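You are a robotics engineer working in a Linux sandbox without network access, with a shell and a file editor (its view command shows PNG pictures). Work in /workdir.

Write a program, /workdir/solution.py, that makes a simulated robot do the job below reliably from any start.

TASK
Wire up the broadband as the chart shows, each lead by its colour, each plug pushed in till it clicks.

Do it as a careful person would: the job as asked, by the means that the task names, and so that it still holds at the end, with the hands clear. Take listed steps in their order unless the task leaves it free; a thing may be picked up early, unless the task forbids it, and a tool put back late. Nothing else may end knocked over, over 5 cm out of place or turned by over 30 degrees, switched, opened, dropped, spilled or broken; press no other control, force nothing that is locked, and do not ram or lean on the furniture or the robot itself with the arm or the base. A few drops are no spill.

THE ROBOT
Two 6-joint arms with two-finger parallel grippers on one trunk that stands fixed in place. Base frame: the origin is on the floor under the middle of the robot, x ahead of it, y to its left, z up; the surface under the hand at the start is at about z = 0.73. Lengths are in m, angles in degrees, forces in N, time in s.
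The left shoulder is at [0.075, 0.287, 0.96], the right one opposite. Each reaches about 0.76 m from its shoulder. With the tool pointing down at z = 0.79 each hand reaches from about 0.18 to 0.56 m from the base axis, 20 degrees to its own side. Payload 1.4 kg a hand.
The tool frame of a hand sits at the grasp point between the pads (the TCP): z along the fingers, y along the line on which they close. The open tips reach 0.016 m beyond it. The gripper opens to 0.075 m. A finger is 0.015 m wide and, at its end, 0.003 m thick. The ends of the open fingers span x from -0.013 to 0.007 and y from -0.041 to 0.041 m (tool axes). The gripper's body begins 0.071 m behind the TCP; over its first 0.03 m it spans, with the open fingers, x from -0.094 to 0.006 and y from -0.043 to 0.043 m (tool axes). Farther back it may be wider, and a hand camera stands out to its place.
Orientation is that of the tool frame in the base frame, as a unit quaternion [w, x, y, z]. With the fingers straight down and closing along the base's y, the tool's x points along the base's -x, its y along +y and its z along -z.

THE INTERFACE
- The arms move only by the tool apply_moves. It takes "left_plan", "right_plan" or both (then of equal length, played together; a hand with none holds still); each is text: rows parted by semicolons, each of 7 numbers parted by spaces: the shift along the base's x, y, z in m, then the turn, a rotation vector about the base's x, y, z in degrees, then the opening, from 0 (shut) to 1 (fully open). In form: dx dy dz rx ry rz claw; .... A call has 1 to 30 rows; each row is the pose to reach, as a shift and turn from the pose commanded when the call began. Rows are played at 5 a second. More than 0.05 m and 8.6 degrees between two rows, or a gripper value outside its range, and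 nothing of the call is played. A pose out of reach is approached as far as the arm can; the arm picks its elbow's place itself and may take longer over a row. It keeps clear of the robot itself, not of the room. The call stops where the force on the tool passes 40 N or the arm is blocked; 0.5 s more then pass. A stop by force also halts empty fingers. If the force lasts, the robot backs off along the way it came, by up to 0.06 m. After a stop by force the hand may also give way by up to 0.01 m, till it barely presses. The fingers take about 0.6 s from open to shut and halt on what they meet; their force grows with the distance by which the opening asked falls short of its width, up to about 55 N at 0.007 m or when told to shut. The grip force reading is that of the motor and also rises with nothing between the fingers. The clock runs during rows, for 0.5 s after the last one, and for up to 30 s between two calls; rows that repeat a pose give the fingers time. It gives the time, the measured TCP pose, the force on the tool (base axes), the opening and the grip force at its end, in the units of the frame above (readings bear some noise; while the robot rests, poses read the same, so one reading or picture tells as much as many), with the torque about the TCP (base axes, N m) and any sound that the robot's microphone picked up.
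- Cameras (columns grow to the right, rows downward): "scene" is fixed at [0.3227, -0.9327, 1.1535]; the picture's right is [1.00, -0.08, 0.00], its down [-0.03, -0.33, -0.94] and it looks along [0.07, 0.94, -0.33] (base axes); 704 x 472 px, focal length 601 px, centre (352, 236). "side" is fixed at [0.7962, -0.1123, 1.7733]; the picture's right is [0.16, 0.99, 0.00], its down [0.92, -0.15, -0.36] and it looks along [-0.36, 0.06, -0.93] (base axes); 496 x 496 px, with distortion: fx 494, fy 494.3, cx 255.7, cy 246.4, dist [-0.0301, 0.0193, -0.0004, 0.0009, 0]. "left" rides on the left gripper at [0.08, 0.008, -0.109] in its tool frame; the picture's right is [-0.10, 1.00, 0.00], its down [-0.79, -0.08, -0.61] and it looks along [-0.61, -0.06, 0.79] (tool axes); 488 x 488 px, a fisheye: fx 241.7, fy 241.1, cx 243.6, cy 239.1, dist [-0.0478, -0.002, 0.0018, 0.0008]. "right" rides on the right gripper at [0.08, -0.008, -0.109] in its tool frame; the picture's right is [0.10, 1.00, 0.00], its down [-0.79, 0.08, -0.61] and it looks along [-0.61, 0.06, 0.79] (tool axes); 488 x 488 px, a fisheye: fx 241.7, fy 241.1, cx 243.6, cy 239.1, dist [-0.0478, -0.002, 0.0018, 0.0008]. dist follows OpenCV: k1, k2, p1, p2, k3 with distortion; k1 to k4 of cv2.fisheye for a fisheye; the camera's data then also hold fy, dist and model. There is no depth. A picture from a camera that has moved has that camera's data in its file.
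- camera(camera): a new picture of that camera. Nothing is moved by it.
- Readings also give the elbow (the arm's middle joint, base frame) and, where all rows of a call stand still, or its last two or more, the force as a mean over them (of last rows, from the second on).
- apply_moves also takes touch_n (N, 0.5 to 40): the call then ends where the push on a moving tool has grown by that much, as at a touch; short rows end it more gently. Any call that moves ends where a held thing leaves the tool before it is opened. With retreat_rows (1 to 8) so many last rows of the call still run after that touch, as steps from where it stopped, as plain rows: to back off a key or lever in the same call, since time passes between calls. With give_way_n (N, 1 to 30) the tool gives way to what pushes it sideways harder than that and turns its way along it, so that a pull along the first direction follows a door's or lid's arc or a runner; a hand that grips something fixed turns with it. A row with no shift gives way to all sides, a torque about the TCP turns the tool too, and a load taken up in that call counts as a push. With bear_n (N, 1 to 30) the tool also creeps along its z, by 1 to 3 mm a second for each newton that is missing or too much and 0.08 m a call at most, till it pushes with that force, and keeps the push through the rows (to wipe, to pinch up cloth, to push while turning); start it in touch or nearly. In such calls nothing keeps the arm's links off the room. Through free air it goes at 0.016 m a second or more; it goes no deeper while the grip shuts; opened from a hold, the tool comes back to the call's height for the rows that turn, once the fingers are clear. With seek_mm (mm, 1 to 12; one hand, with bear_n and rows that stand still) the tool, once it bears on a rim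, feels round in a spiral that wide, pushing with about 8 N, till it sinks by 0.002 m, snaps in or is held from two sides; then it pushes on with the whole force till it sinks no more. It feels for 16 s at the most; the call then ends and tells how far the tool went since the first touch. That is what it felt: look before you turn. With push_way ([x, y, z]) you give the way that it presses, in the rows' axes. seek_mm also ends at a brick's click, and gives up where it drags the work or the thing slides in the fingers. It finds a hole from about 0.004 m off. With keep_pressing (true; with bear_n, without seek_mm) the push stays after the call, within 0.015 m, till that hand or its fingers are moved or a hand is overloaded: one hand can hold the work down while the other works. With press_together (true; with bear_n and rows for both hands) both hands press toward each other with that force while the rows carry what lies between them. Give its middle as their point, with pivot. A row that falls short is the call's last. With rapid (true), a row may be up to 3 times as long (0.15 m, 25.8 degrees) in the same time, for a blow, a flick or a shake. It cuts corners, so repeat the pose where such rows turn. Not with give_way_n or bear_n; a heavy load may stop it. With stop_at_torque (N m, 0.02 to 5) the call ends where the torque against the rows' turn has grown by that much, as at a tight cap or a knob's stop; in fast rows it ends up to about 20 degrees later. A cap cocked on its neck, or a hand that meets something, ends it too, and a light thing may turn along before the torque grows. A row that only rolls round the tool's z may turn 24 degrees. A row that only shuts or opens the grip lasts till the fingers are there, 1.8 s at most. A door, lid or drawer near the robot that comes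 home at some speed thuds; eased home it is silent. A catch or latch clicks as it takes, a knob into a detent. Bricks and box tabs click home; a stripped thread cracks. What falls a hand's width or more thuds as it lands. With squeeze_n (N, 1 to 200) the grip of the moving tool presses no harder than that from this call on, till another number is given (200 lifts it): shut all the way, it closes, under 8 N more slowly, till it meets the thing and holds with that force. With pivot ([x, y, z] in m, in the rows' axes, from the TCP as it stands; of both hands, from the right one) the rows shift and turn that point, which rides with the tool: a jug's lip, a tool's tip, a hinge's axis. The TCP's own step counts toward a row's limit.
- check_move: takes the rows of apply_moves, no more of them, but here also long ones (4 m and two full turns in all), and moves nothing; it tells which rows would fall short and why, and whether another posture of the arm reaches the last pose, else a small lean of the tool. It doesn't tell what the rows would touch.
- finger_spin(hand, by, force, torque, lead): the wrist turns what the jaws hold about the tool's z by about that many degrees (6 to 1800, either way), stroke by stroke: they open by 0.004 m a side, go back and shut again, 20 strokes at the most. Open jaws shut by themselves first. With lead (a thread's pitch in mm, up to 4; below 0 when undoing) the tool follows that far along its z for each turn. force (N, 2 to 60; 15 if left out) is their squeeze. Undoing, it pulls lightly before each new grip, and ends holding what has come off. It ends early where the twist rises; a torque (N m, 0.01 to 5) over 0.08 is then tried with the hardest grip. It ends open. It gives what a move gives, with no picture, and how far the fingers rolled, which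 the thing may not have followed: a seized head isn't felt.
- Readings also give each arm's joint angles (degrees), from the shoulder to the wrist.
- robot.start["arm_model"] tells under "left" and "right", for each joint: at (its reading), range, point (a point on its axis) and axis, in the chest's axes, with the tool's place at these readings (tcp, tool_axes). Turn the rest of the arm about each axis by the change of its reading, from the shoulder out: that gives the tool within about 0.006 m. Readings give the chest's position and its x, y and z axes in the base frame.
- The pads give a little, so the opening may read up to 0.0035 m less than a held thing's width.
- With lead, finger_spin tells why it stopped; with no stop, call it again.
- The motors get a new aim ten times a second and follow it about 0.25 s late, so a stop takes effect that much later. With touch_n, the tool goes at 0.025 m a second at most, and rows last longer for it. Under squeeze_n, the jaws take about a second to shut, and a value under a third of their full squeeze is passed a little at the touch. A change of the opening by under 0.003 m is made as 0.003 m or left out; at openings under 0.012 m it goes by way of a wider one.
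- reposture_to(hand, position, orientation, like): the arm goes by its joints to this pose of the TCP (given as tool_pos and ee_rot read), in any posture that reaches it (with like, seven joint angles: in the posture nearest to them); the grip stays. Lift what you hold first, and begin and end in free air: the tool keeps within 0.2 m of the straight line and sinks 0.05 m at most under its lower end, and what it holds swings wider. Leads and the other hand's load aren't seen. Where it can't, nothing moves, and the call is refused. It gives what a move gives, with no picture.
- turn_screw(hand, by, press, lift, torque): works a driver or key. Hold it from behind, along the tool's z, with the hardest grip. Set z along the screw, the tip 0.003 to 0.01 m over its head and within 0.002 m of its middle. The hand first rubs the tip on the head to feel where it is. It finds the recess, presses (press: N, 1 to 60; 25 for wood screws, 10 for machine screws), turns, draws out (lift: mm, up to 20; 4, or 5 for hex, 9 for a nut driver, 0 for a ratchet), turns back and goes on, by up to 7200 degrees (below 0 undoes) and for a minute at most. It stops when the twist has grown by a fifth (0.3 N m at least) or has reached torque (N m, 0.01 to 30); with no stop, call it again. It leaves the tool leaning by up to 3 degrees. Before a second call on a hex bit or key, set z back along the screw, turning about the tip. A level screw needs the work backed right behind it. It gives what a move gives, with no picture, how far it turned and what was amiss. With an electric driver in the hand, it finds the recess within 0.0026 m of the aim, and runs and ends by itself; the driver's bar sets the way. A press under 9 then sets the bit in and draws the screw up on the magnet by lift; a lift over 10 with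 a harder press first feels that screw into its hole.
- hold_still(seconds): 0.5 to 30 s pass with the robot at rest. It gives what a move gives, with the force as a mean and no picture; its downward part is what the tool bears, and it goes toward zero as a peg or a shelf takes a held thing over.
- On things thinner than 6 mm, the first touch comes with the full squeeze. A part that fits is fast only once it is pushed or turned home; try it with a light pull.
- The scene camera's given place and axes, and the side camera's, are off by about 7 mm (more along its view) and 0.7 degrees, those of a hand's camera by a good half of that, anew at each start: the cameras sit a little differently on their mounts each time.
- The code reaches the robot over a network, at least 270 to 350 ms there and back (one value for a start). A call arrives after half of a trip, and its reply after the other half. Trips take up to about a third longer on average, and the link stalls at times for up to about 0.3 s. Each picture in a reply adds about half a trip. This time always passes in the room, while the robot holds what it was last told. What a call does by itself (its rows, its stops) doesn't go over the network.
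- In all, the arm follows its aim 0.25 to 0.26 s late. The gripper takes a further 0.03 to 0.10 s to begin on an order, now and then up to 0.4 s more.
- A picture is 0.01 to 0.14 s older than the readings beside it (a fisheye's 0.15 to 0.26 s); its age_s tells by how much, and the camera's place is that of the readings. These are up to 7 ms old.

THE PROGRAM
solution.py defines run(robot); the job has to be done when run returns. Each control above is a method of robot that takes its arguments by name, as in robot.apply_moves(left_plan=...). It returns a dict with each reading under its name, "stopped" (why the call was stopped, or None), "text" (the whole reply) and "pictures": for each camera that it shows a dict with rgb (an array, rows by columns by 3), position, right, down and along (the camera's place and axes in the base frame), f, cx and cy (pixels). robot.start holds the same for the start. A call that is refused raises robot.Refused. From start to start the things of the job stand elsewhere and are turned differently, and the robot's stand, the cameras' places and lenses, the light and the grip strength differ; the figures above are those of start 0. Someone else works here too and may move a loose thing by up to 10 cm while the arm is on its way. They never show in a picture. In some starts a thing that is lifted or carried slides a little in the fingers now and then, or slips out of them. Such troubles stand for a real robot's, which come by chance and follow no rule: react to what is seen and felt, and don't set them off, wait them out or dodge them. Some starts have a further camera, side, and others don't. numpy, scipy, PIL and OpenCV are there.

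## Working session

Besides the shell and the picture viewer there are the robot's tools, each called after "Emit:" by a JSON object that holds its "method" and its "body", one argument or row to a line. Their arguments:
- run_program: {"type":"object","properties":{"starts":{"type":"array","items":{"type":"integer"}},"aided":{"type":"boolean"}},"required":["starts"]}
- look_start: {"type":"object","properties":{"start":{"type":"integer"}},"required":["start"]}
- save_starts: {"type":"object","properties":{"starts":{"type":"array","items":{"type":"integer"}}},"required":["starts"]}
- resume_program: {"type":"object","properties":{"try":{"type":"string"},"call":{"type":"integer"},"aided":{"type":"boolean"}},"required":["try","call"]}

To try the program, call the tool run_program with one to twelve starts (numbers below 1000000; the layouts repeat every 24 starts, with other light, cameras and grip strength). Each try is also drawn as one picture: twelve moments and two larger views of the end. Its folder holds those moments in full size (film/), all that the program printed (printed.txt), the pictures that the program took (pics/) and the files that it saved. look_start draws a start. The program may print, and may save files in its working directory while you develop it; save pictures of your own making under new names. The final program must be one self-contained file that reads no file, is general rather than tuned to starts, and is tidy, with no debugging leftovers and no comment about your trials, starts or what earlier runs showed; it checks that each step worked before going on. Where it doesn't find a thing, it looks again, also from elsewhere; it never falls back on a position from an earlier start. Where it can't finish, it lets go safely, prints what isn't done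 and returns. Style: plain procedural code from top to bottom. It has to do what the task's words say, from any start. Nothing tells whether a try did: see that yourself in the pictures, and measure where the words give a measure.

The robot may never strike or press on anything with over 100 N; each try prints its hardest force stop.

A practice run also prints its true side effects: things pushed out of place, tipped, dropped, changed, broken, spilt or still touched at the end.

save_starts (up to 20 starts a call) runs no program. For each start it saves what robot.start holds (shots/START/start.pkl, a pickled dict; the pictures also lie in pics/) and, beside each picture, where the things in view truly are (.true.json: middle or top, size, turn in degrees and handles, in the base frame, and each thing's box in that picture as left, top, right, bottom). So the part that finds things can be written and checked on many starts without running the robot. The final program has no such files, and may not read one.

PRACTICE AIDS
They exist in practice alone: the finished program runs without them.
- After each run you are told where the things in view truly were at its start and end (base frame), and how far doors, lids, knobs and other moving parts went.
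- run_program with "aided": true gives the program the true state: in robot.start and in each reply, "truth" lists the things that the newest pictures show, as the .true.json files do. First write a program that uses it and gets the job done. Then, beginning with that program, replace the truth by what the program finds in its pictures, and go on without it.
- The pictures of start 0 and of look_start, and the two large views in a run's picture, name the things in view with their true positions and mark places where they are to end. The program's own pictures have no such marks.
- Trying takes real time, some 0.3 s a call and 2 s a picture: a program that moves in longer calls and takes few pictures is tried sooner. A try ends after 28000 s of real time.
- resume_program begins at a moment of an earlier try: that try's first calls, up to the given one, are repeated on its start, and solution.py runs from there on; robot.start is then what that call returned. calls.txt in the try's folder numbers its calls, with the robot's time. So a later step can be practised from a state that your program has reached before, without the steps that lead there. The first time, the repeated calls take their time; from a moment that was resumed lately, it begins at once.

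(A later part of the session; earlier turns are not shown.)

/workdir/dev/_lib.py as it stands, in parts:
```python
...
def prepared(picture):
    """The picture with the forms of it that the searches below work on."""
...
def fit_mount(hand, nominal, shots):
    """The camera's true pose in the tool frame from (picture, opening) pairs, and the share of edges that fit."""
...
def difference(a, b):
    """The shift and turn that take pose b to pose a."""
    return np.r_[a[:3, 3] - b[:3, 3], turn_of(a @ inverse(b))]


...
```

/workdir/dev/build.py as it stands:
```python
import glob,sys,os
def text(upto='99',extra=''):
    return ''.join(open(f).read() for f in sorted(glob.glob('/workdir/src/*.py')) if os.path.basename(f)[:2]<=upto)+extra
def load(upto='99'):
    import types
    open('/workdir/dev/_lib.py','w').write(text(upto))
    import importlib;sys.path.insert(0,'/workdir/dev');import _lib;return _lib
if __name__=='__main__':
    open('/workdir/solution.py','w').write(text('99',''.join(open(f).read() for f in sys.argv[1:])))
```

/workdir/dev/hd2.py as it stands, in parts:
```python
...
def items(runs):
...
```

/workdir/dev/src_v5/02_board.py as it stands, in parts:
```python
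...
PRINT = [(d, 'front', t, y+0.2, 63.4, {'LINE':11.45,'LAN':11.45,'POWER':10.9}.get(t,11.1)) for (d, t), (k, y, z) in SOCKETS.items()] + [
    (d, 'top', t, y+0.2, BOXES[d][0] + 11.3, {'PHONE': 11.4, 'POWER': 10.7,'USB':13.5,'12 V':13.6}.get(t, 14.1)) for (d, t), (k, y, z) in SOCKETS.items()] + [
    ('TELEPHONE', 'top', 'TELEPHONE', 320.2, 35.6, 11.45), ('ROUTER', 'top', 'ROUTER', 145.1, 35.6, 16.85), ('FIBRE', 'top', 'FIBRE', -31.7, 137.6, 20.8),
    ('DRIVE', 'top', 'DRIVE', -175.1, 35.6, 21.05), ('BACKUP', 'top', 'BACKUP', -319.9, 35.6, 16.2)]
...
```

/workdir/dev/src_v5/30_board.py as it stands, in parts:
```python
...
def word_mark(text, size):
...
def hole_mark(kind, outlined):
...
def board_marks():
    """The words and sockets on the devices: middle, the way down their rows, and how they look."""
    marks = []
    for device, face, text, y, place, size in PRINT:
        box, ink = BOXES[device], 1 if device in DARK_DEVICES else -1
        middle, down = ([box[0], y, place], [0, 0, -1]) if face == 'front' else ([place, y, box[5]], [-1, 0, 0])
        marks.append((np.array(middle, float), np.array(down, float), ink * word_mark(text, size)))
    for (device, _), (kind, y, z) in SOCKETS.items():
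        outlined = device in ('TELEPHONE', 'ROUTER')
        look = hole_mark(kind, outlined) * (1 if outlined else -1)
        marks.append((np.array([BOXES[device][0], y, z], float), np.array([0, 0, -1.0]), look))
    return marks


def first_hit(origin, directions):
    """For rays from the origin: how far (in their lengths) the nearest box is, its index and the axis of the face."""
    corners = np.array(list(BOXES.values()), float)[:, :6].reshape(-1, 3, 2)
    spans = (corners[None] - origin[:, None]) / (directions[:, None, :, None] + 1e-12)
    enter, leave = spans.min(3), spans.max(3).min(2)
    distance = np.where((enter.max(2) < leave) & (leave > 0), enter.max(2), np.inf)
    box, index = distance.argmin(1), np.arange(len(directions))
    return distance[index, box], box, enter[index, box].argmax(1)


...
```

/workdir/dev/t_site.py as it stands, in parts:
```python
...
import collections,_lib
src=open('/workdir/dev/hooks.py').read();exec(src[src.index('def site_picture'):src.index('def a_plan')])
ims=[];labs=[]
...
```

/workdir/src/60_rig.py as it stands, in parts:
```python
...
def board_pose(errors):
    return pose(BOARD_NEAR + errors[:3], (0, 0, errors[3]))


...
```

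```bash
cd /workdir; grep -h -B8 -A3 "stopped in" runs/026_start55/log.txt | cut -c1-420 | head -40; echo; grep -c "stopped in" runs/0[12]*/log.txt | grep -v ":0"; grep -h "stopped in" runs/019*/log.txt runs/024*/log.txt | cut -c1-400
```

```text
[515 934s] LOOK #8 inspect left marks 18 tool [-111.29 -138.57  135.28] corr [ 3.18  0.12  1.89 -0.83 -0.55  0.34] sd [0.33 0.31 0.45 0.04 0.15 0.06]
[515 934s] INSPECT #8 left True [ -88. -139.] -103 true-est nose [-13.4  21.2   0.5] pitch/yaw [ 0. 65.] covers []
[515 934s] ORDER bluR 21.7
[516 940s]   mv look_from l 18 [ 29.51   1.65 -37.22 -19.24 -15.82 -94.94] short [ 0.61  0.85 -0.52 -0.49  0.26 -0.1 ] F [-5.2  2.   0.2] w 31.0/31 g0  
[517 940s] LOOK #9 take_plug left marks 6 tool [ -90.63 -131.79   98.3 ] corr [-3.6  -0.46 -2.15  0.81  0.47 -0.37] sd [0.38 0.6  0.37 0.14 0.16 0.15]
[518 943s]   mv set_astride l 4 [  4.54   0.13 -58.48  -0.94  -0.03   0.17] short [ 0.84  0.03  2.62 -0.1  -0.11  0.11] F [ 3.3 -2.9 -0.9] w 31.0/31 g0  
[519 944s]   mv set_astride l 2 [  0.86   0.02 -13.43  -0.1   -0.11   0.11] short [-1.34  1.22 -4.43  0.15  0.34 -0.02] F [-0.9  0.6  0.8] w 31.0/31 g0  
[520 946s]   mv set_astride l 5 [ -1.33   1.21 -14.96   0.15   0.34  -0.02] short [-1.93  0.91 -3.46  0.39  0.19 -0.05] F [-1.7  0.6  1. ] w 31.0/31 g0  
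[521 947s]   mv set_grip l 2 [0. 0. 0. 0. 0. 0.] short [ -7.1    3.8  -13.9    1.68   1.73   0.6 ] F [ 3.2 -1.6 -0.7] w 12.2/0 g60  ['stopped in row 1 (left hand): the force on the tool passed its limit at 64 N (the readings are from after the stop); the commanded pose is now the measured one']
[521 947s] GRIP left width 12.2 pitch 51 off [ 9.08 -4.65 15.56]
[522 949s]   mv set_grip l 2 [0. 0. 0. 0. 0. 0.] short [ 3.2  -2.2   8.8  -0.8  -0.8  -0.25] F [1.1 0.  0.3] w 25.2/25 g0  
[523 950s]   mv let_go l 3 [ 0.04  0.03 18.02 -0.   -0.    0.  ] short [ 2.44 -1.87  7.22 -0.44 -0.52 -0.1 ] F [ 2.6 -1.3 -1.2] w 25.2/25 g0  

runs/010_start1/log.txt:1
runs/011_start1/log.txt:1
runs/011_start7/log.txt:1
runs/012_start1/log.txt:2
runs/013_start1/log.txt:1
runs/014_start1/log.txt:5
runs/015_start1/log.txt:10
runs/015_start2/log.txt:14
runs/015_start4/log.txt:1
runs/015_start7/log.txt:11
runs/017_start10/log.txt:4
runs/017_start14/log.txt:2
runs/017_start2/log.txt:1
runs/018_start0/log.txt:6
runs/018_start10/log.txt:4
runs/018_start19/log.txt:4
runs/018_start2/log.txt:3
runs/018_start3/log.txt:2
runs/018_start5/log.txt:3
runs/019_start24/log.txt:1
runs/019_start34/log.txt:6
runs/019_start40/log.txt:2
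runs/019_start41/log.txt:3
runs/019_start45/log.txt:6
runs/019_start47/log.txt:1
runs/020_start34/log.txt:2
runs/021_start40/log.txt:2
runs/022_start40/log.txt:1
runs/023_start34/log.txt:4
runs/024_start49/log.txt:4
runs/024_start54/log.txt:9
runs/024_start55/log.txt:3
runs/024_start57/log.txt:10
runs/026_start55/log.txt:1
runs/027_start55/log.txt:6
runs/028_start55/log.txt:8
[303 500s]   mv press l 26 [ 0.  0.  0. -0. -0.  0.] short [-1.5  -1.8  -1.2  -0.11 -0.36 -0.04] F [-3.  -0.4 -2.7] w 14.1/0 g55  ['heard: snap', 'stopped in row 17 (left hand): the arm was blocked; the commanded pose is now the measured one']
[76 134s]   mv press l 26 [ 0.  0.  0. -0. -0.  0.] short [-1.8  -0.9  -1.1   0.44 -1.09  0.14] F [-5.7  0.3 -1.7] w 13.9/0 g50  ['stopped in row 16 (left hand): the force on the tool passed its limit at 40 N (the readings are from after the stop); the commanded pose is now the measured one']
[81 144s]   mv push_home l 3 [-22.14   0.91  -2.88   1.9   -4.49  -0.84] short [-27.04   0.71  -1.68   2.24  -1.6   -1.58] F [-6.9  3.8 -0.7] w 14.2/0 g50  ['stopped in row 2 (left hand): the force on the tool passed its limit at 40 N (the readings are from after the stop); the commanded pose is now the measured one']
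[83 147s]   mv rise l 5 [-104.57    1.38   -0.14    0.04   -0.12   -0.02] short [-103.27    1.48    2.26    1.17    2.93    0.1 ] F [-6.6  3.2 -1.8] w 14.5/0 g50  ['stopped in row 2 (left hand): the force on the tool passed its limit at 41 N (the readings are from after the stop); the commanded pose is now the measured one']
[84 149s]   mv lay_down l 8 [-151.09  -31.02   42.35    3.22    1.76   22.62] short [-155.69  -19.02   23.95    6.38   11.74   15.3 ] F [-4.2  1.4  1.5] w 0.0/0 g39  ['stopped in row 4 (left hand): the force on the tool passed its limit at 40 N (the readings are from after the stop); the commanded pose is now the measured one']
[322 586s]   mv press l 26 [ 0.  0.  0.  0. -0.  0.] short [18.1  -5.7   5.5  -0.78 -4.89  0.06] F [-6.1  3.6 -0.4] w 14.2/0 g49  ['stopped in row 17 (left hand): the arm was blocked; the commanded pose is now the measured one']
[417 773s]   mv press r 26 [ 0.  0.  0.  0.  0. -0.] short [-9.    1.2   0.8  -0.69  1.45 -0.13] F [-1.7 -0.1 -2.2] w 11.0/0 g50  ['heard: snap', 'stopped in row 19 (right hand): the arm was blocked; the commanded pose is now the measured one']
[310 523s]   mv press l 26 [ 0.  0.  0. -0. -0. -0.] short [ 0.3  -0.1  -0.4   0.15 -0.83 -0.1 ] F [-0.5 -0.6 -1.8] w 14.1/0 g51  ['stopped in row 17 (left hand): the arm was blocked; the commanded pose is now the measured one']
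[323 548s]   mv press l 26 [ 0.  0.  0.  0.  0. -0.] short [22.   -5.6   3.2  -0.93 -5.95 -0.27] F [-7.7  2.5  0.1] w 14.1/0 g51  ['stopped in row 17 (left hand): the arm was blocked; the commanded pose is now the measured one']
[81 142s]   mv press r 26 [0. 0. 0. 0. 0. 0.] short [-3.8   0.3  -0.5   0.43 -0.11 -0.22] F [-1.4  1.  -6.1] w 11.1/0 g58  ['heard: snap', 'stopped in row 17 (right hand): the arm was blocked; the commanded pose is now the measured one']
[108 190s]   mv press r 26 [ 0.  0.  0.  0. -0. -0.] short [-1.9  -0.1  -0.9  -0.18 -0.47 -0.18] F [-2.9  0.6 -4.3] w 12.0/0 g58  ['heard: snap', 'stopped in row 18 (right hand): the arm was blocked; the commanded pose is now the measured one']
[305 536s]   mv press r 26 [ 0.  0.  0. -0. -0.  0.] short [-12.6   -1.1   -2.6   -1.37   0.58   0.54] F [-4.5 -3.1 -2. ] w 14.0/0 g58  ['heard: snap', 'stopped in row 19 (right hand): the force on the tool passed its limit at 40 N (the readings are from after the stop); the commanded pose is now the measured one']
[53 82s]   mv press r 21 [12.    0.02 -0.6  -0.   -0.    0.  ] short [-1.1  -0.28 -1.   -0.6  -1.07 -0.31] F [-5.1 -2.3 -0.1] w 11.0/0 g52  ['heard: snap', 'stopped in row 15 (right hand): the force on the tool passed its limit at 40 N (the readings are from after the stop); the commanded pose is now the measured one']
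[106 172s]   mv press r 26 [ 0.  0.  0. -0. -0. -0.] short [-5.4  -1.4   0.1  -0.37  0.46  0.01] F [-4.8 -0.1 -1.8] w 12.0/0 g52  ['heard: snap', 'stopped in row 18 (right hand): the arm was blocked; the commanded pose is now the measured one']
[132 219s]   mv press r 26 [0. 0. 0. 0. 0. 0.] short [-1.7   0.6  -0.3  -0.19 -0.11 -0.54] F [-4.5  1.8 -2.2] w 15.0/0 g52  ['heard: snap', 'stopped in row 18 (right hand): the arm was blocked; the commanded pose is now the measured one']
[206 344s]   mv press l 21 [15.83  0.32  2.24 -0.    0.    0.  ] short [25.73 -4.08  4.64 -1.13 -6.23 -0.34] F [-1.7  0.7  0.7] w 14.2/0 g52  ['stopped in row 15 (left hand): the force on the tool passed its limit at 40 N (the readings are from after the stop); the commanded pose is now the measured one']
[208 350s]   mv press l 26 [ 0.  0.  0. -0. -0.  0.] short [13.1  -4.1   3.7  -0.33 -3.22 -0.52] F [-3.5  1.2  1.1] w 14.2/0 g52  ['stopped in row 17 (left hand): the arm was blocked; the commanded pose is now the measured one']
[313 516s]   mv press l 26 [0. 0. 0. 0. 0. 0.] short [-3.9 -1.7 -0.6  0.   0.  -0. ] F [-4.  -0.6 -1.3] w 14.0/0 g52  ['heard: snap', 'stopped in row 17 (left hand): the arm was blocked; the commanded pose is now the measured one']
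[239 381s]   mv press l 26 [ 0.  0.  0. -0.  0.  0.] short [-1.5  -0.8  -0.7   0.87 -0.35 -0.08] F [-1.1  0.  -3.5] w 14.1/0 g60  ['heard: snap', 'stopped in row 18 (left hand): the arm was blocked; the commanded pose is now the measured one']
[205 333s]   mv press r 29 [ 0.  0.  0.  0.  0. -0.] short [20.3   2.8   5.4   0.21 -4.59 -0.23] F [-4.4  0.3 -0.7] w 12.0/0 g50  ['stopped in row 11 (right hand): the arm was blocked; the commanded pose is now the measured one']
[241 390s]   mv press r 29 [ 0.  0.  0.  0.  0. -0.] short [17.2  -4.    7.1  -2.17 -4.84  1.81] F [-3.4  0.5  0.7] w 15.0/0 g50  ['stopped in row 13 (right hand): the arm was blocked; the commanded pose is now the measured one']
[253 410s]   mv press r 29 [0. 0. 0. 0. 0. 0.] short [13.6  -2.6   5.5  -0.53 -3.68  0.27] F [-3.9  0.4  0.3] w 15.0/0 g50  ['stopped in row 13 (right hand): the arm was blocked; the commanded pose is now the measured one']
[265 430s]   mv press r 29 [ 0.  0.  0.  0. -0. -0.] short [16.9  -3.7   7.2  -1.08 -4.5   0.45] F [-3.8  0.7  0.4] w 15.0/0 g50  ['stopped in row 12 (right hand): the arm was blocked; the commanded pose is now the measured one']
[53 89s]   mv press r 29 [ 0.  0.  0. -0. -0.  0.] short [-3.2  -0.2  -0.5  -0.14 -0.11  0.08] F [-4.3 -0.3 -0.8] w 10.9/0 g57  ['heard: snap', 'stopped in row 18 (right hand): the arm was blocked; the commanded pose is now the measured one']
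[79 134s]   mv press r 29 [ 0.  0.  0. -0. -0.  0.] short [-5.9  -1.    0.4  -0.    0.47 -0.01] F [-3.2  0.  -2.5] w 12.0/0 g57  ['heard: snap', 'stopped in row 18 (right hand): the arm was blocked; the commanded pose is now the measured one']
[221 379s]   mv press l 29 [ 0.  0.  0.  0. -0.  0.] short [-0.9   2.2  -0.7   0.21 -0.36  0.08] F [ 0.6 -0.1 -1.4] w 14.0/0 g57  ['stopped in row 13 (left hand): the arm was blocked; the commanded pose is now the measured one']
[223 384s]   mv press l 29 [0. 0. 0. 0. 0. 0.] short [-1.8  -1.1  -0.2   0.04 -0.37 -0.47] F [-1.3 -0.4 -2.3] w 14.0/0 g58  ['heard: snap', 'stopped in row 14 (left hand): the arm was blocked; the commanded pose is now the measured one']
[348 611s]   mv press l 29 [ 0.  0.  0.  0.  0. -0.] short [10.4  -6.5   4.4  -1.49 -3.26 -0.22] F [-3.9  1.7  0. ] w 14.0/0 g56  ['stopped in row 18 (left hand): the force on the tool passed its limit at 40 N (the readings are from after the stop); the commanded pose is now the measured one']
[350 617s]   mv press l 29 [ 0.  0.  0. -0.  0. -0.] short [11.6  -6.2   4.4  -1.57 -3.63  0.45] F [-5.4  1.9 -0.2] w 14.0/0 g57  ['stopped in row 15 (left hand): the arm was blocked; the commanded pose is now the measured one']
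[352 624s]   mv press l 29 [0. 0. 0. 0. 0. 0.] short [14.6  -6.3   3.6  -1.2  -4.32 -0.66] F [-4.5  3.5  0.5] w 14.0/0 g57  ['stopped in row 18 (left hand): the arm was blocked; the commanded pose is now the measured one']
[354 629s]   mv press l 29 [ 0.  0.  0.  0. -0.  0.] short [10.5  -4.9   3.5  -1.32 -3.03 -0.22] F [-0.9  0.2  0.1] w 14.0/0 g57  ['stopped in row 15 (left hand): the force on the tool passed its limit at 40 N (the readings are from after the stop); the commanded pose is now the measured one']
[467 825s]   mv press r 29 [ 0.  0.  0.  0. -0. -0.] short [18.   -2.   11.3  -0.62 -5.3  -0.19] F [-5.   1.3  0.1] w 15.1/0 g57  ['stopped in row 18 (right hand): the arm was blocked; the commanded pose is now the measured one']
[79 137s]   mv press r 29 [ 0.  0.  0. -0. -0.  0.] short [-2.5   0.6  -0.8  -0.44 -0.21 -0.15] F [-1.   0.6 -3.2] w 11.9/0 g60  ['heard: snap', 'stopped in row 18 (right hand): the arm was blocked; the commanded pose is now the measured one']
[422 750s]   mv shift_plug l 13 [-81.63  31.82 -23.74   6.84  17.29  -0.94] short [-93.23  34.72  -0.44   7.15  20.17  -1.12] F [0.  0.  0.9] w 2.2/0 g61  ['stopped in row 13 (left hand): the arm was blocked (hand on something outside); the commanded pose is now the measured one']
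[439 782s]   mv push_home r 14 [  70.05 -270.69    8.61   -9.6    18.28  -70.29] short [  65.45 -225.69    5.71   -7.48   14.31  -58.86] F [0.4 0.2 0. ] w 0.0/0 g45  ['heard: thud', 'stopped in row 3 (right hand): the held thing left the tool; the commanded pose is now the measured one']
[54 84s]   mv press r 29 [ 0.  0.  0.  0. -0.  0.] short [-1.5   0.5  -0.4  -0.62 -0.35 -0.32] F [-3.7 -1.4 -1.8] w 14.0/0 g60  ['stopped in row 10 (right hand): the force on the tool passed its limit at 40 N (the readings are from after the stop); the commanded pose is now the measured one']
[56 89s]   mv press r 29 [ 0.  0.  0. -0. -0.  0.] short [-3.6   1.    0.   -0.26 -0.36  0.04] F [-5.3 -1.6 -2. ] w 14.0/0 g60  ['heard: snap', 'stopped in row 16 (right hand): the arm was blocked; the commanded pose is now the measured one']
[130 207s]   mv press r 29 [ 0.  0.  0. -0. -0. -0.] short [10.   -1.5   2.8  -0.46 -2.64  0.21] F [-1.9  0.4  1.5] w 15.1/0 g60  ['stopped in row 13 (right hand): the arm was blocked; the commanded pose is now the measured one']
[132 212s]   mv press r 29 [ 0.  0.  0.  0. -0. -0.] short [16.9  -2.6   6.3  -0.65 -4.2   0.38] F [-2.9  0.5  1.5] w 15.1/0 g60  ['stopped in row 15 (right hand): the arm was blocked; the commanded pose is now the measured one']
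[134 217s]   mv press r 29 [ 0.  0.  0. -0.  0.  0.] short [11.8  -1.8   3.9  -1.15 -3.33  0.84] F [-1.  -0.4  1.4] w 15.1/0 g60  ['stopped in row 13 (right hand): the arm was blocked; the commanded pose is now the measured one']
[136 223s]   mv press r 29 [0. 0. 0. 0. 0. 0.] short [15.9  -1.4   5.7  -0.34 -4.41 -0.72] F [-2.6  0.   0.9] w 15.1/0 g60  ['stopped in row 14 (right hand): the arm was blocked; the commanded pose is now the measured one']
[149 249s]   mv press r 29 [0. 0. 0. 0. 0. 0.] short [13.5  -2.    4.4  -0.78 -3.59  0.46] F [-2.2  0.6  1. ] w 15.1/0 g60  ['stopped in row 13 (right hand): the arm was blocked; the commanded pose is now the measured one']
[159 266s]   mv press r 29 [ 0.  0.  0.  0. -0. -0.] short [17.5  -3.9   6.7  -2.02 -4.38  0.55] F [-2.4  0.6  0.6] w 15.1/0 g60  ['stopped in row 12 (right hand): the arm was blocked; the commanded pose is now the measured one']
[171 286s]   mv press r 29 [0. 0. 0. 0. 0. 0.] short [12.   -1.8   6.4  -0.57 -3.33  0.17] F [-2.   0.3  0.2] w 15.1/0 g60  ['stopped in row 12 (right hand): the arm was blocked; the commanded pose is now the measured one']
[203 343s]   mv press l 29 [ 0.  0.  0. -0. -0.  0.] short [-1.9  -0.2  -1.2   0.15 -0.94 -0.05] F [ 1.7 -1.  -3.6] w 14.0/0 g60  ['heard: snap', 'stopped in row 18 (left hand): the arm was blocked; the commanded pose is now the measured one']
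```

```bash
cd /workdir; rm -rf dev/src_v6; cp -r src dev/src_v6
cat > src/00_head.py <<'E'
"""Wires up the broadband: five leads, ten plugs, each pushed home in the socket that the chart gives it.

Lengths are in mm, angles in degrees and poses are 4 x 4 matrices. The arms' readings are some degrees off, so
every picture of a hand camera is matched with a model of the board that carries the devices, and all aiming
is done in the board's frame: x into the sockets, y to the left, z up, the origin on the table at its front edge.
"""
import collections
import functools
import itertools
from types import SimpleNamespace

import cv2
import numpy as np
from scipy.ndimage import gaussian_filter1d
from scipy.spatial.transform import Rotation

E
cat > src/01_const.py <<'E'

# ---------------------------------------------------------------- the board, the leads and the chart

# The board and its devices as rounded boxes: x from, x to, y from, y to, z from, z to, edge radius.
BOXES = {
    'board': (-2.2, 197.5, -405, 405, 0, 12, 0),
    'TELEPHONE': (0, 119, 262.5, 377.5, 12.4, 74, 5.5),
    'ROUTER': (0, 129.3, 49.8, 240.2, 12.4, 74, 5.5),
    'FIBRE': (102, 191.6, -87, 22.2, 12.2, 74, 3.6),
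    'DRIVE': (0, 129.3, -232.4, -118.3, 12.2, 74, 4.2),
    'BACKUP': (0, 126.3, -377.2, -263, 12.8, 74, 3.6),
}
DARK_DEVICES = ('TELEPHONE', 'ROUTER', 'DRIVE')
# Sockets by device and label: kind, y and z. Then each kind's hole: width and height.
SOCKETS = {
    ('TELEPHONE', 'LINE'): ('RJ45', 320, 46),
    ('ROUTER', 'PHONE'): ('RJ45', 203, 46),
    ('ROUTER', 'WAN'): ('RJ45', 145, 46),
    ('ROUTER', 'LAN'): ('RJ45', 87, 46),
    ('FIBRE', 'LAN'): ('RJ45', -5.3, 46),
    ('FIBRE', 'POWER'): ('barrel', -59.3, 46),
    ('DRIVE', 'LAN'): ('RJ45', -147.2, 46),
    ('DRIVE', 'USB'): ('USB-C', -203.2, 46),
    ('BACKUP', '12 V'): ('barrel', -292, 46),
    ('BACKUP', 'USB'): ('USB-A', -348, 46),
}
HOLES = {'RJ45': (12.9, 8.9), 'barrel': (6.7, 6.7), 'USB-C': (9.4, 3.4), 'USB-A': (13.3, 5.9)}
# Type sizes of the sockets' labels, on the front and on the top, and of the devices' names.
LABEL_SIZES = {'LINE': (11.45, 14.1), 'PHONE': (11.1, 11.4), 'WAN': (11.1, 14.1), 'LAN': (11.45, 14.1),
               'POWER': (10.9, 10.7), 'USB': (11.1, 13.5), '12 V': (11.1, 13.6)}
NAME_SIZES = {'TELEPHONE': 11.45, 'ROUTER': 16.85, 'FIBRE': 20.8, 'DRIVE': 21.05, 'BACKUP': 16.2}
# How high the labels stand on a front; how far behind the front the labels and the name stand on a top.
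LABEL_HEIGHT, LABEL_DEPTH, NAME_DEPTH = 63.4, 11.3, 35.6
# Letters as an advance and pen strokes (x y x y ...), in hundredths of the type size.
E
sed -n '2,$p' dev/src_v6/03_font.py >> src/01_const.py
cat >> src/01_const.py <<'E'

# Plugs, in their own frame (x ahead, the origin in the body's front face): the body's width and height,
# then the nose's length, width and height.
PLUGS = {'RJ45': (15, 13, 12, 11.7, 7.7), 'barrel': (12, 12, 9.5, 5.5, 5.5),
         'USB-A': (16, 10, 8, 12.1, 4.7), 'USB-C': (13, 9, 6.5, 8.2, 2.4)}
BODY, BOOT, ROUNDING = 27.5, 11, 0.4            # lengths of a plug's body and boot, and the body's edge radius
SEAT = 0.8                                      # gap between the device and the body of a plug that is home
CORD, CORD_SPAN, CORD_WIDTH = 385, 290, 4.4     # a cord's length, how far it reaches without pulling, and its width

# The chart: each lead's colour and its two sockets.
CHART = {
    'red': (('TELEPHONE', 'LINE'), ('ROUTER', 'PHONE')),
    'yellow': (('ROUTER', 'WAN'), ('FIBRE', 'LAN')),
    'blue': (('ROUTER', 'LAN'), ('DRIVE', 'LAN')),
    'black': (('FIBRE', 'POWER'), ('BACKUP', '12 V')),
    'white': (('DRIVE', 'USB'), ('BACKUP', 'USB')),
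}
COLOUR = {socket: colour for colour, ends in CHART.items() for socket in ends}
MATE = {socket: mate for a, b in CHART.values() for socket, mate in ((a, b), (b, a))}


# ---------------------------------------------------------------- the robot and the room

SIDE = {'left': 1, 'right': -1}
JOINTS = [0, 1, 3, 4, 5, 6]                     # those of an arm's seven joints that move
STIFFNESS = np.array([80, 80, 80, 10, 10, 10])  # of these joints, in N m per radian
BENT_ELBOW, TABLE_ELBOW = 28, 46                # the elbow's least bend: in general, and with the hand at the table
BENDS = ((2, 0), (3, -3.5), (3, 3.5), (2, -3.8), (2, 3.8))  # joints and how far their play may take them
FULL_OPENING, PAD_GIVE = 75, 1.0                # the opening reads less than a held thing's width by the pads' give
LENS_RADIUS = 250                               # of a hand camera's round picture, in pixels

# The hand, in its tool frame. Of each pair the second entry is the finger on the robot's outer side.
FINGER_TIP, TIP_REST = 15.1, 1.3                # the fingertips' z, and their height when they rest on the table
FINGER_HEIGHTS = (12, 0, -13, -26, -40, -50, -60)
FINGER_THICKNESS = ((2.63, 4.72, 7.31, 13.0, 18.8, 23.3, 25.2), (3.89, 5.9, 8.39, 13.9, 19.7, 23.7, 23.8))
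FINGER_GAP = (0.31, 1.41)
FINGER_FRONT = ((-13.0, 10), (-23.4, -5), (-32.6, -20), (-42.4, -35))
WRIST_X, WRIST_RADIUS = -41.0, 27.8
HAND_BODY = [[x, y, z] for x in (8, -60) for y in (-48, 48) for z in (-62, -95)]
HAND_WRIST = [[-35, y, z] for y in (-30, 30) for z in (-90, -150)]
# Balls (x, y, z, radius) that enclose the camera, the wrist and the gripper's body.
HAND_BALLS = [[80, 0, -109, 24], [-41, 0, -150, 40], [-41, 0, -230, 50]]
HAND_BALLS += [[x, y, -85, 15] for x in (-8, -45, -80) for y in (-35, 35)]

SEARCH_MIDDLE = (560, -40, 730)                 # the board is searched for all round this point of the base frame
STAND_FRONT, STAND_TOP = 205, 90                # the robot's stand: its front in the base frame, its top over the table
TABLE_EDGE, LEFT_BOUND = -326, 500              # the table's near edge, and how far to the left the hands may go


# ---------------------------------------------------------------- how the work is done

GRID = 0.5                                      # step at which the print on the devices is matched
PLUG_LEVEL = 7                                  # height at which maps of the table are drawn
WOOD_TINT = np.array([0.2, 0.15])               # how the board's hue differs from the table's
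LEAST_FIT = {'red': 0.35, 'yellow': 0.35, 'blue': 0.41, 'black': 0.5, 'white': 0.57}  # for a shape to count as a plug
SURVEYS = ((385, 0), (440, -50), (350, 30))     # places to look over the table from: ahead of the base, and outward
INSPECTIONS = ((30, 0), (15, 8), (0, 12), (-10, 18), (-25, 24))  # places to look at a plug from: ahead of it, and pitch
CRUISE = 100                                    # height at which the tool travels
PLAYS = (16, 9)                                 # how much wider than a plug the fingers open: freely, and hemmed in
PITCHES = (36, 39, 42, 33, 45, 30, 48, 51)      # of the fingers for plugging in, the best first
STEEP_PITCHES = (14, 0, 28, 40)                 # of the fingers for shifting a plug on the table
AIMS = (0, 0, 2, -2)                            # how far above a socket's middle one push after another aims
PUSH, HARD_PUSH, PULL = 22, 28, -18             # in N
WIGGLES = (0.3, -0.3, 0.45, -0.45)              # in N m
CLICKS = {'snap', 'click'}                      # the sounds of a plug that goes home; one that comes out says pop
ROUNDS = 100                                    # tries at a plug, all plugs together
E
rm src/02_board.py src/03_font.py
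python - <<'E'
import re
def sub(f,a,b,n=1):
    s=open('/workdir/src/'+f).read();assert s.count(a)>=1,(f,a);assert n is None or s.count(a)==n,(f,a,s.count(a));open('/workdir/src/'+f,'w').write(s.replace(a,b))
sub('30_board.py','BOARD_NEAR','SEARCH_MIDDLE');sub('60_rig.py','BOARD_NEAR','SEARCH_MIDDLE')
sub('30_board.py','''    marks = []
    for device, face, text, y, place, size in PRINT:
        box, ink = BOXES[device], 1 if device in DARK_DEVICES else -1
        middle, down = ([box[0], y, place], [0, 0, -1]) if face == 'front' else ([place, y, box[5]], [-1, 0, 0])
        marks.append((np.array(middle, float), np.array(down, float), ink * word_mark(text, size)))
    for (device, _), (kind, y, z) in SOCKETS.items():
        outlined = device in ('TELEPHONE', 'ROUTER')
        look = hole_mark(kind, outlined) * (1 if outlined else -1)
        marks.append((np.array([BOXES[device][0], y, z], float), np.array([0, 0, -1.0]), look))
    return marks
''','''    marks, on_front, on_top = [], np.array([0, 0, -1.0]), np.array([-1.0, 0, 0])
    for device, name_size in NAME_SIZES.items():
        front, _, right, left, _, top, _ = BOXES[device]
        ink, outlined = 1 if device in DARK_DEVICES else -1, device in ('TELEPHONE', 'ROUTER')
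        sockets = [(label, *SOCKETS[owner, label]) for owner, label in SOCKETS if owner == device]
        middle = np.mean([y for _, _, y, _ in sockets])
        marks.append((np.array([front + NAME_DEPTH, middle + 0.2, top]), on_top, ink * word_mark(device, name_size)))
        for label, kind, y, z in sockets:
            front_size, top_size = LABEL_SIZES[label]
            marks.append((np.array([front, y + 0.2, LABEL_HEIGHT]), on_front, ink * word_mark(label, front_size)))
            marks.append((np.array([front + LABEL_DEPTH, y + 0.2, top]), on_top, ink * word_mark(label, top_size)))
            marks.append((np.array([front, y, z], float), on_front, hole_mark(kind, outlined) * (1 if outlined else -1)))
    return marks
'''.replace("front, _, right, left, _, top, _ = BOXES[device]","front, top = BOXES[device][0], BOXES[device][5]"))
E
python - <<'E'
import sys,glob,types,numpy as np
def load(d):
    m=types.ModuleType('m');exec(''.join(open(f).read() for f in sorted(glob.glob(d+'/*.py'))),m.__dict__);return m
a,b=load('/workdir/dev/src_v6'),load('/workdir/src')
A,B=a.board_marks(),b.board_marks();print(len(A),len(B))
for m in B:
    o=min(A,key=lambda x:np.linalg.norm(x[0]-m[0]));d=m[0]-o[0]
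    if np.abs(d).max()>0.01 or o[2].shape!=m[2].shape or np.abs(o[2]-m[2]).max()>1e-6: print(m[0],d,o[2].shape,m[2].shape)
E
```

```text
35 35
[ 35.6 145.2  74. ] [0.  0.1 0. ] (33, 149) (33, 149)
[137.6 -32.1  74. ] [ 0.  -0.4  0. ] (39, 131) (39, 131)
[  35.6 -175.    74. ] [0.  0.1 0. ] (39, 135) (39, 135)
[  35.6 -319.8   74. ] [0.  0.1 0. ] (33, 145) (33, 145)
```

```bash
cd /workdir; python - <<'E'
def sub(f,a,b,n=1):
    s=open('/workdir/'+f).read();assert s.count(a)>=1,(f,a);assert n is None or s.count(a)==n,(f,a,s.count(a));open('/workdir/'+f,'w').write(s.replace(a,b))
sub('src/01_const.py',"""# Type sizes of the sockets' labels, on the front and on the top, and of the devices' names.""","""# Type sizes of the sockets' labels, on the front and on the top. Then y and type size of the devices' names.""")
sub('src/01_const.py',"""NAME_SIZES = {'TELEPHONE': 11.45, 'ROUTER': 16.85, 'FIBRE': 20.8, 'DRIVE': 21.05, 'BACKUP': 16.2}""",
"""NAMES = {'TELEPHONE': (320.2, 11.45), 'ROUTER': (145.1, 16.85), 'FIBRE': (-31.7, 20.8),
         'DRIVE': (-175.1, 21.05), 'BACKUP': (-319.9, 16.2)}""")
s=open('/workdir/src/30_board.py').read()
a=s.index("    marks, on_front, on_top = [");b=s.index("def first_hit")
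s=s[:a]+'''    marks, on_front, on_top = [], np.array([0, 0, -1.0]), np.array([-1.0, 0, 0])
    for device, (name_y, name_size) in NAMES.items():
        front, top = BOXES[device][0], BOXES[device][5]
        ink, outlined = 1 if device in DARK_DEVICES else -1, device in ('TELEPHONE', 'ROUTER')
        marks.append((np.array([front + NAME_DEPTH, name_y, top]), on_top, ink * word_mark(device, name_size)))
        for label in (label for owner, label in SOCKETS if owner == device):
            (kind, y, z), (front_size, top_size) = SOCKETS[device, label], LABEL_SIZES[label]
            marks.append((np.array([front, y + 0.2, LABEL_HEIGHT]), on_front, ink * word_mark(label, front_size)))
            marks.append((np.array([front + LABEL_DEPTH, y + 0.2, top]), on_top, ink * word_mark(label, top_size)))
            marks.append((np.array([front, y, z], float), on_front, hole_mark(kind, outlined) * (1 if outlined else -1)))
    return marks


'''+s[b:]
open('/workdir/src/30_board.py','w').write(s)
sub('dev/hooks.py','BOARD_NEAR','SEARCH_MIDDLE')
E
grep -l BOARD_NEAR dev/*.py; cd dev; cat > t_share.py <<'E'
import build,pickle,glob,numpy as np
S=build.load()
for d in sorted(glob.glob('/workdir/runs/01[789]_*')+glob.glob('/workdir/runs/024_*')):
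    try: L=pickle.load(open(d+'/log.pkl','rb'))
    except Exception as e: print(d,e);continue
    out=[]
    for h in ('right','left'):
        E=[e for e in L if e['tag']=='calibrate' and e['h']==h]
        m,s=S.fit_mount(h,E[0]['M'],[(S.prepared(e['pic']),e['w']) for e in E[:3]])
        out.append('%s %.2f n%d %s'%(h,s,len(E),np.round(S.difference(m,E[0]['M']),1)))
    print(d[-11:],*out,flush=True)
E
python t_share.py
```

```text
dev/_lib.py
dev/hd2.py
dev/t_blk.py
dev/t_find.py
dev/t_reach.py
017_start10 right 0.88 n4 [ 2.1 -1.9  0.  -0.2 -0.3 -0.1] left 0.84 n4 [ 7.2 -2.  -4.  -0.1 -0.1  0. ]
017_start13 right 0.86 n4 [ 3.7 -4.7  2.1  0.2  0.   0.2] left 0.83 n4 [ 2.1  0.8 -0.1 -0.3  0.6  0. ]
017_start14 right 0.88 n4 [-1.2  1.3 -5.4  0.1  0.  -0.1] left 0.89 n4 [ 3.5 -1.2 -6.4 -0.5 -0.4 -0.1]
/017_start2 right 0.89 n4 [-0.5 -0.2  0.7  0.3  0.1  0.2] left 0.89 n4 [-7.4 -1.7  4.1 -0.6  0.3 -0.2]
/018_start0 right 0.91 n4 [ 3.6 -0.2 -0.5 -0.2  0.2  0.2] left 0.85 n4 [ 1.9 -1.5 -5.7 -0.3 -0.  -0.1]
018_start10 right 0.89 n4 [ 2.1 -1.8  0.  -0.2 -0.3 -0.1] left 0.85 n4 [ 7.2 -2.  -4.  -0.1 -0.1  0. ]
018_start19 right 0.84 n4 [-2.   0.7 -0.5  0.2  0.3 -0. ] left 0.79 n4 [ 0.7  1.7 -2.4 -0.3 -0.2 -0. ]
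/018_start2 right 0.89 n4 [-0.5 -0.2  0.7  0.3  0.1  0.2] left 0.88 n4 [-7.4 -1.7  4.1 -0.6  0.3 -0.2]
/018_start3 right 0.91 n4 [ 2.4  1.7 -6.5  0.4 -0.1 -0.4] left 0.88 n4 [-1.2  0.3 -1.1 -0.5 -0.1 -0.2]
/018_start5 right 0.89 n4 [ 4.1 -2.1 -3.7 -0.  -0.1 -0.5] left 0.88 n4 [-2.8 -3.4 -2.7 -0.2 -0.1  0.1]
019_start24 right 0.87 n4 [ 0.4 -5.2 -0.5 -0.1  0.2  0.3] left 0.88 n4 [-1.  -3.6  0.7 -0.2  0.1 -0.3]
019_start34 right 0.89 n4 [-0.1  1.1  3.2 -0.1 -0.2  0.2] left 0.88 n4 [ 3.8  2.6 -4.8  0.  -0.  -0.2]
019_start40 right 0.89 n4 [ 3.8  2.5 -7.3 -0.1 -0.1 -0.1] left 0.80 n4 [-1.  -2.1  0.5 -0.6 -0.1 -0.1]
019_start41 right 0.85 n4 [-0.7  0.5  4.2  0.4  0.3 -0.2] left 0.82 n4 [-1.8  0.6 -3.   0.  -0.2 -0.1]
019_start45 right 0.91 n4 [ 6.   4.8 -7.5 -0.6  0.4  0.2] left 0.89 n4 [-0.6  3.9 -6.2 -0.4 -0.2  0. ]
019_start47 right 0.92 n4 [-0.5  6.7  1.3 -0.2 -0.2  0.1] left 0.84 n4 [-4.3 -0.   3.1 -0.5 -0.3 -0.8]
024_start49 right 0.88 n4 [ 6.3 -1.9 -2.7 -0.  -0.1 -0. ] left 0.85 n4 [-2.8 -0.5  2.8 -0.3  0.2 -0.1]
024_start52 right 0.89 n4 [ 1.7  1.9 -0.  -0.1 -0.  -0. ] left 0.84 n4 [ 7.1  2.8 -6.5 -0.7  0.  -0.3]
024_start54 right 0.91 n4 [ 0.5 -0.7 -1.4 -0.2  0.   0.5] left 0.86 n4 [ 2.6  1.  -0.4 -0.5 -0.1 -0.1]
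024_start55 right 0.91 n4 [0.3 0.8 2.2 0.2 0.  0.2] left 0.84 n4 [-3.  -2.5 -2.4 -0.2 -0.6 -0.4]
024_start56 right 0.88 n4 [ 4.6 -4.3 -3.2  0.2  0.2 -0.1] left 0.89 n4 [  5.3   0.6 -11.7  -0.5   0.5  -0.2]
024_start57 right 0.88 n4 [ 3.7 -0.5 -3.2 -0.4  0.2 -0. ] left 0.76 n4 [-5.6 -0.8  8.1 -0.4 -0.1 -0.1]
```

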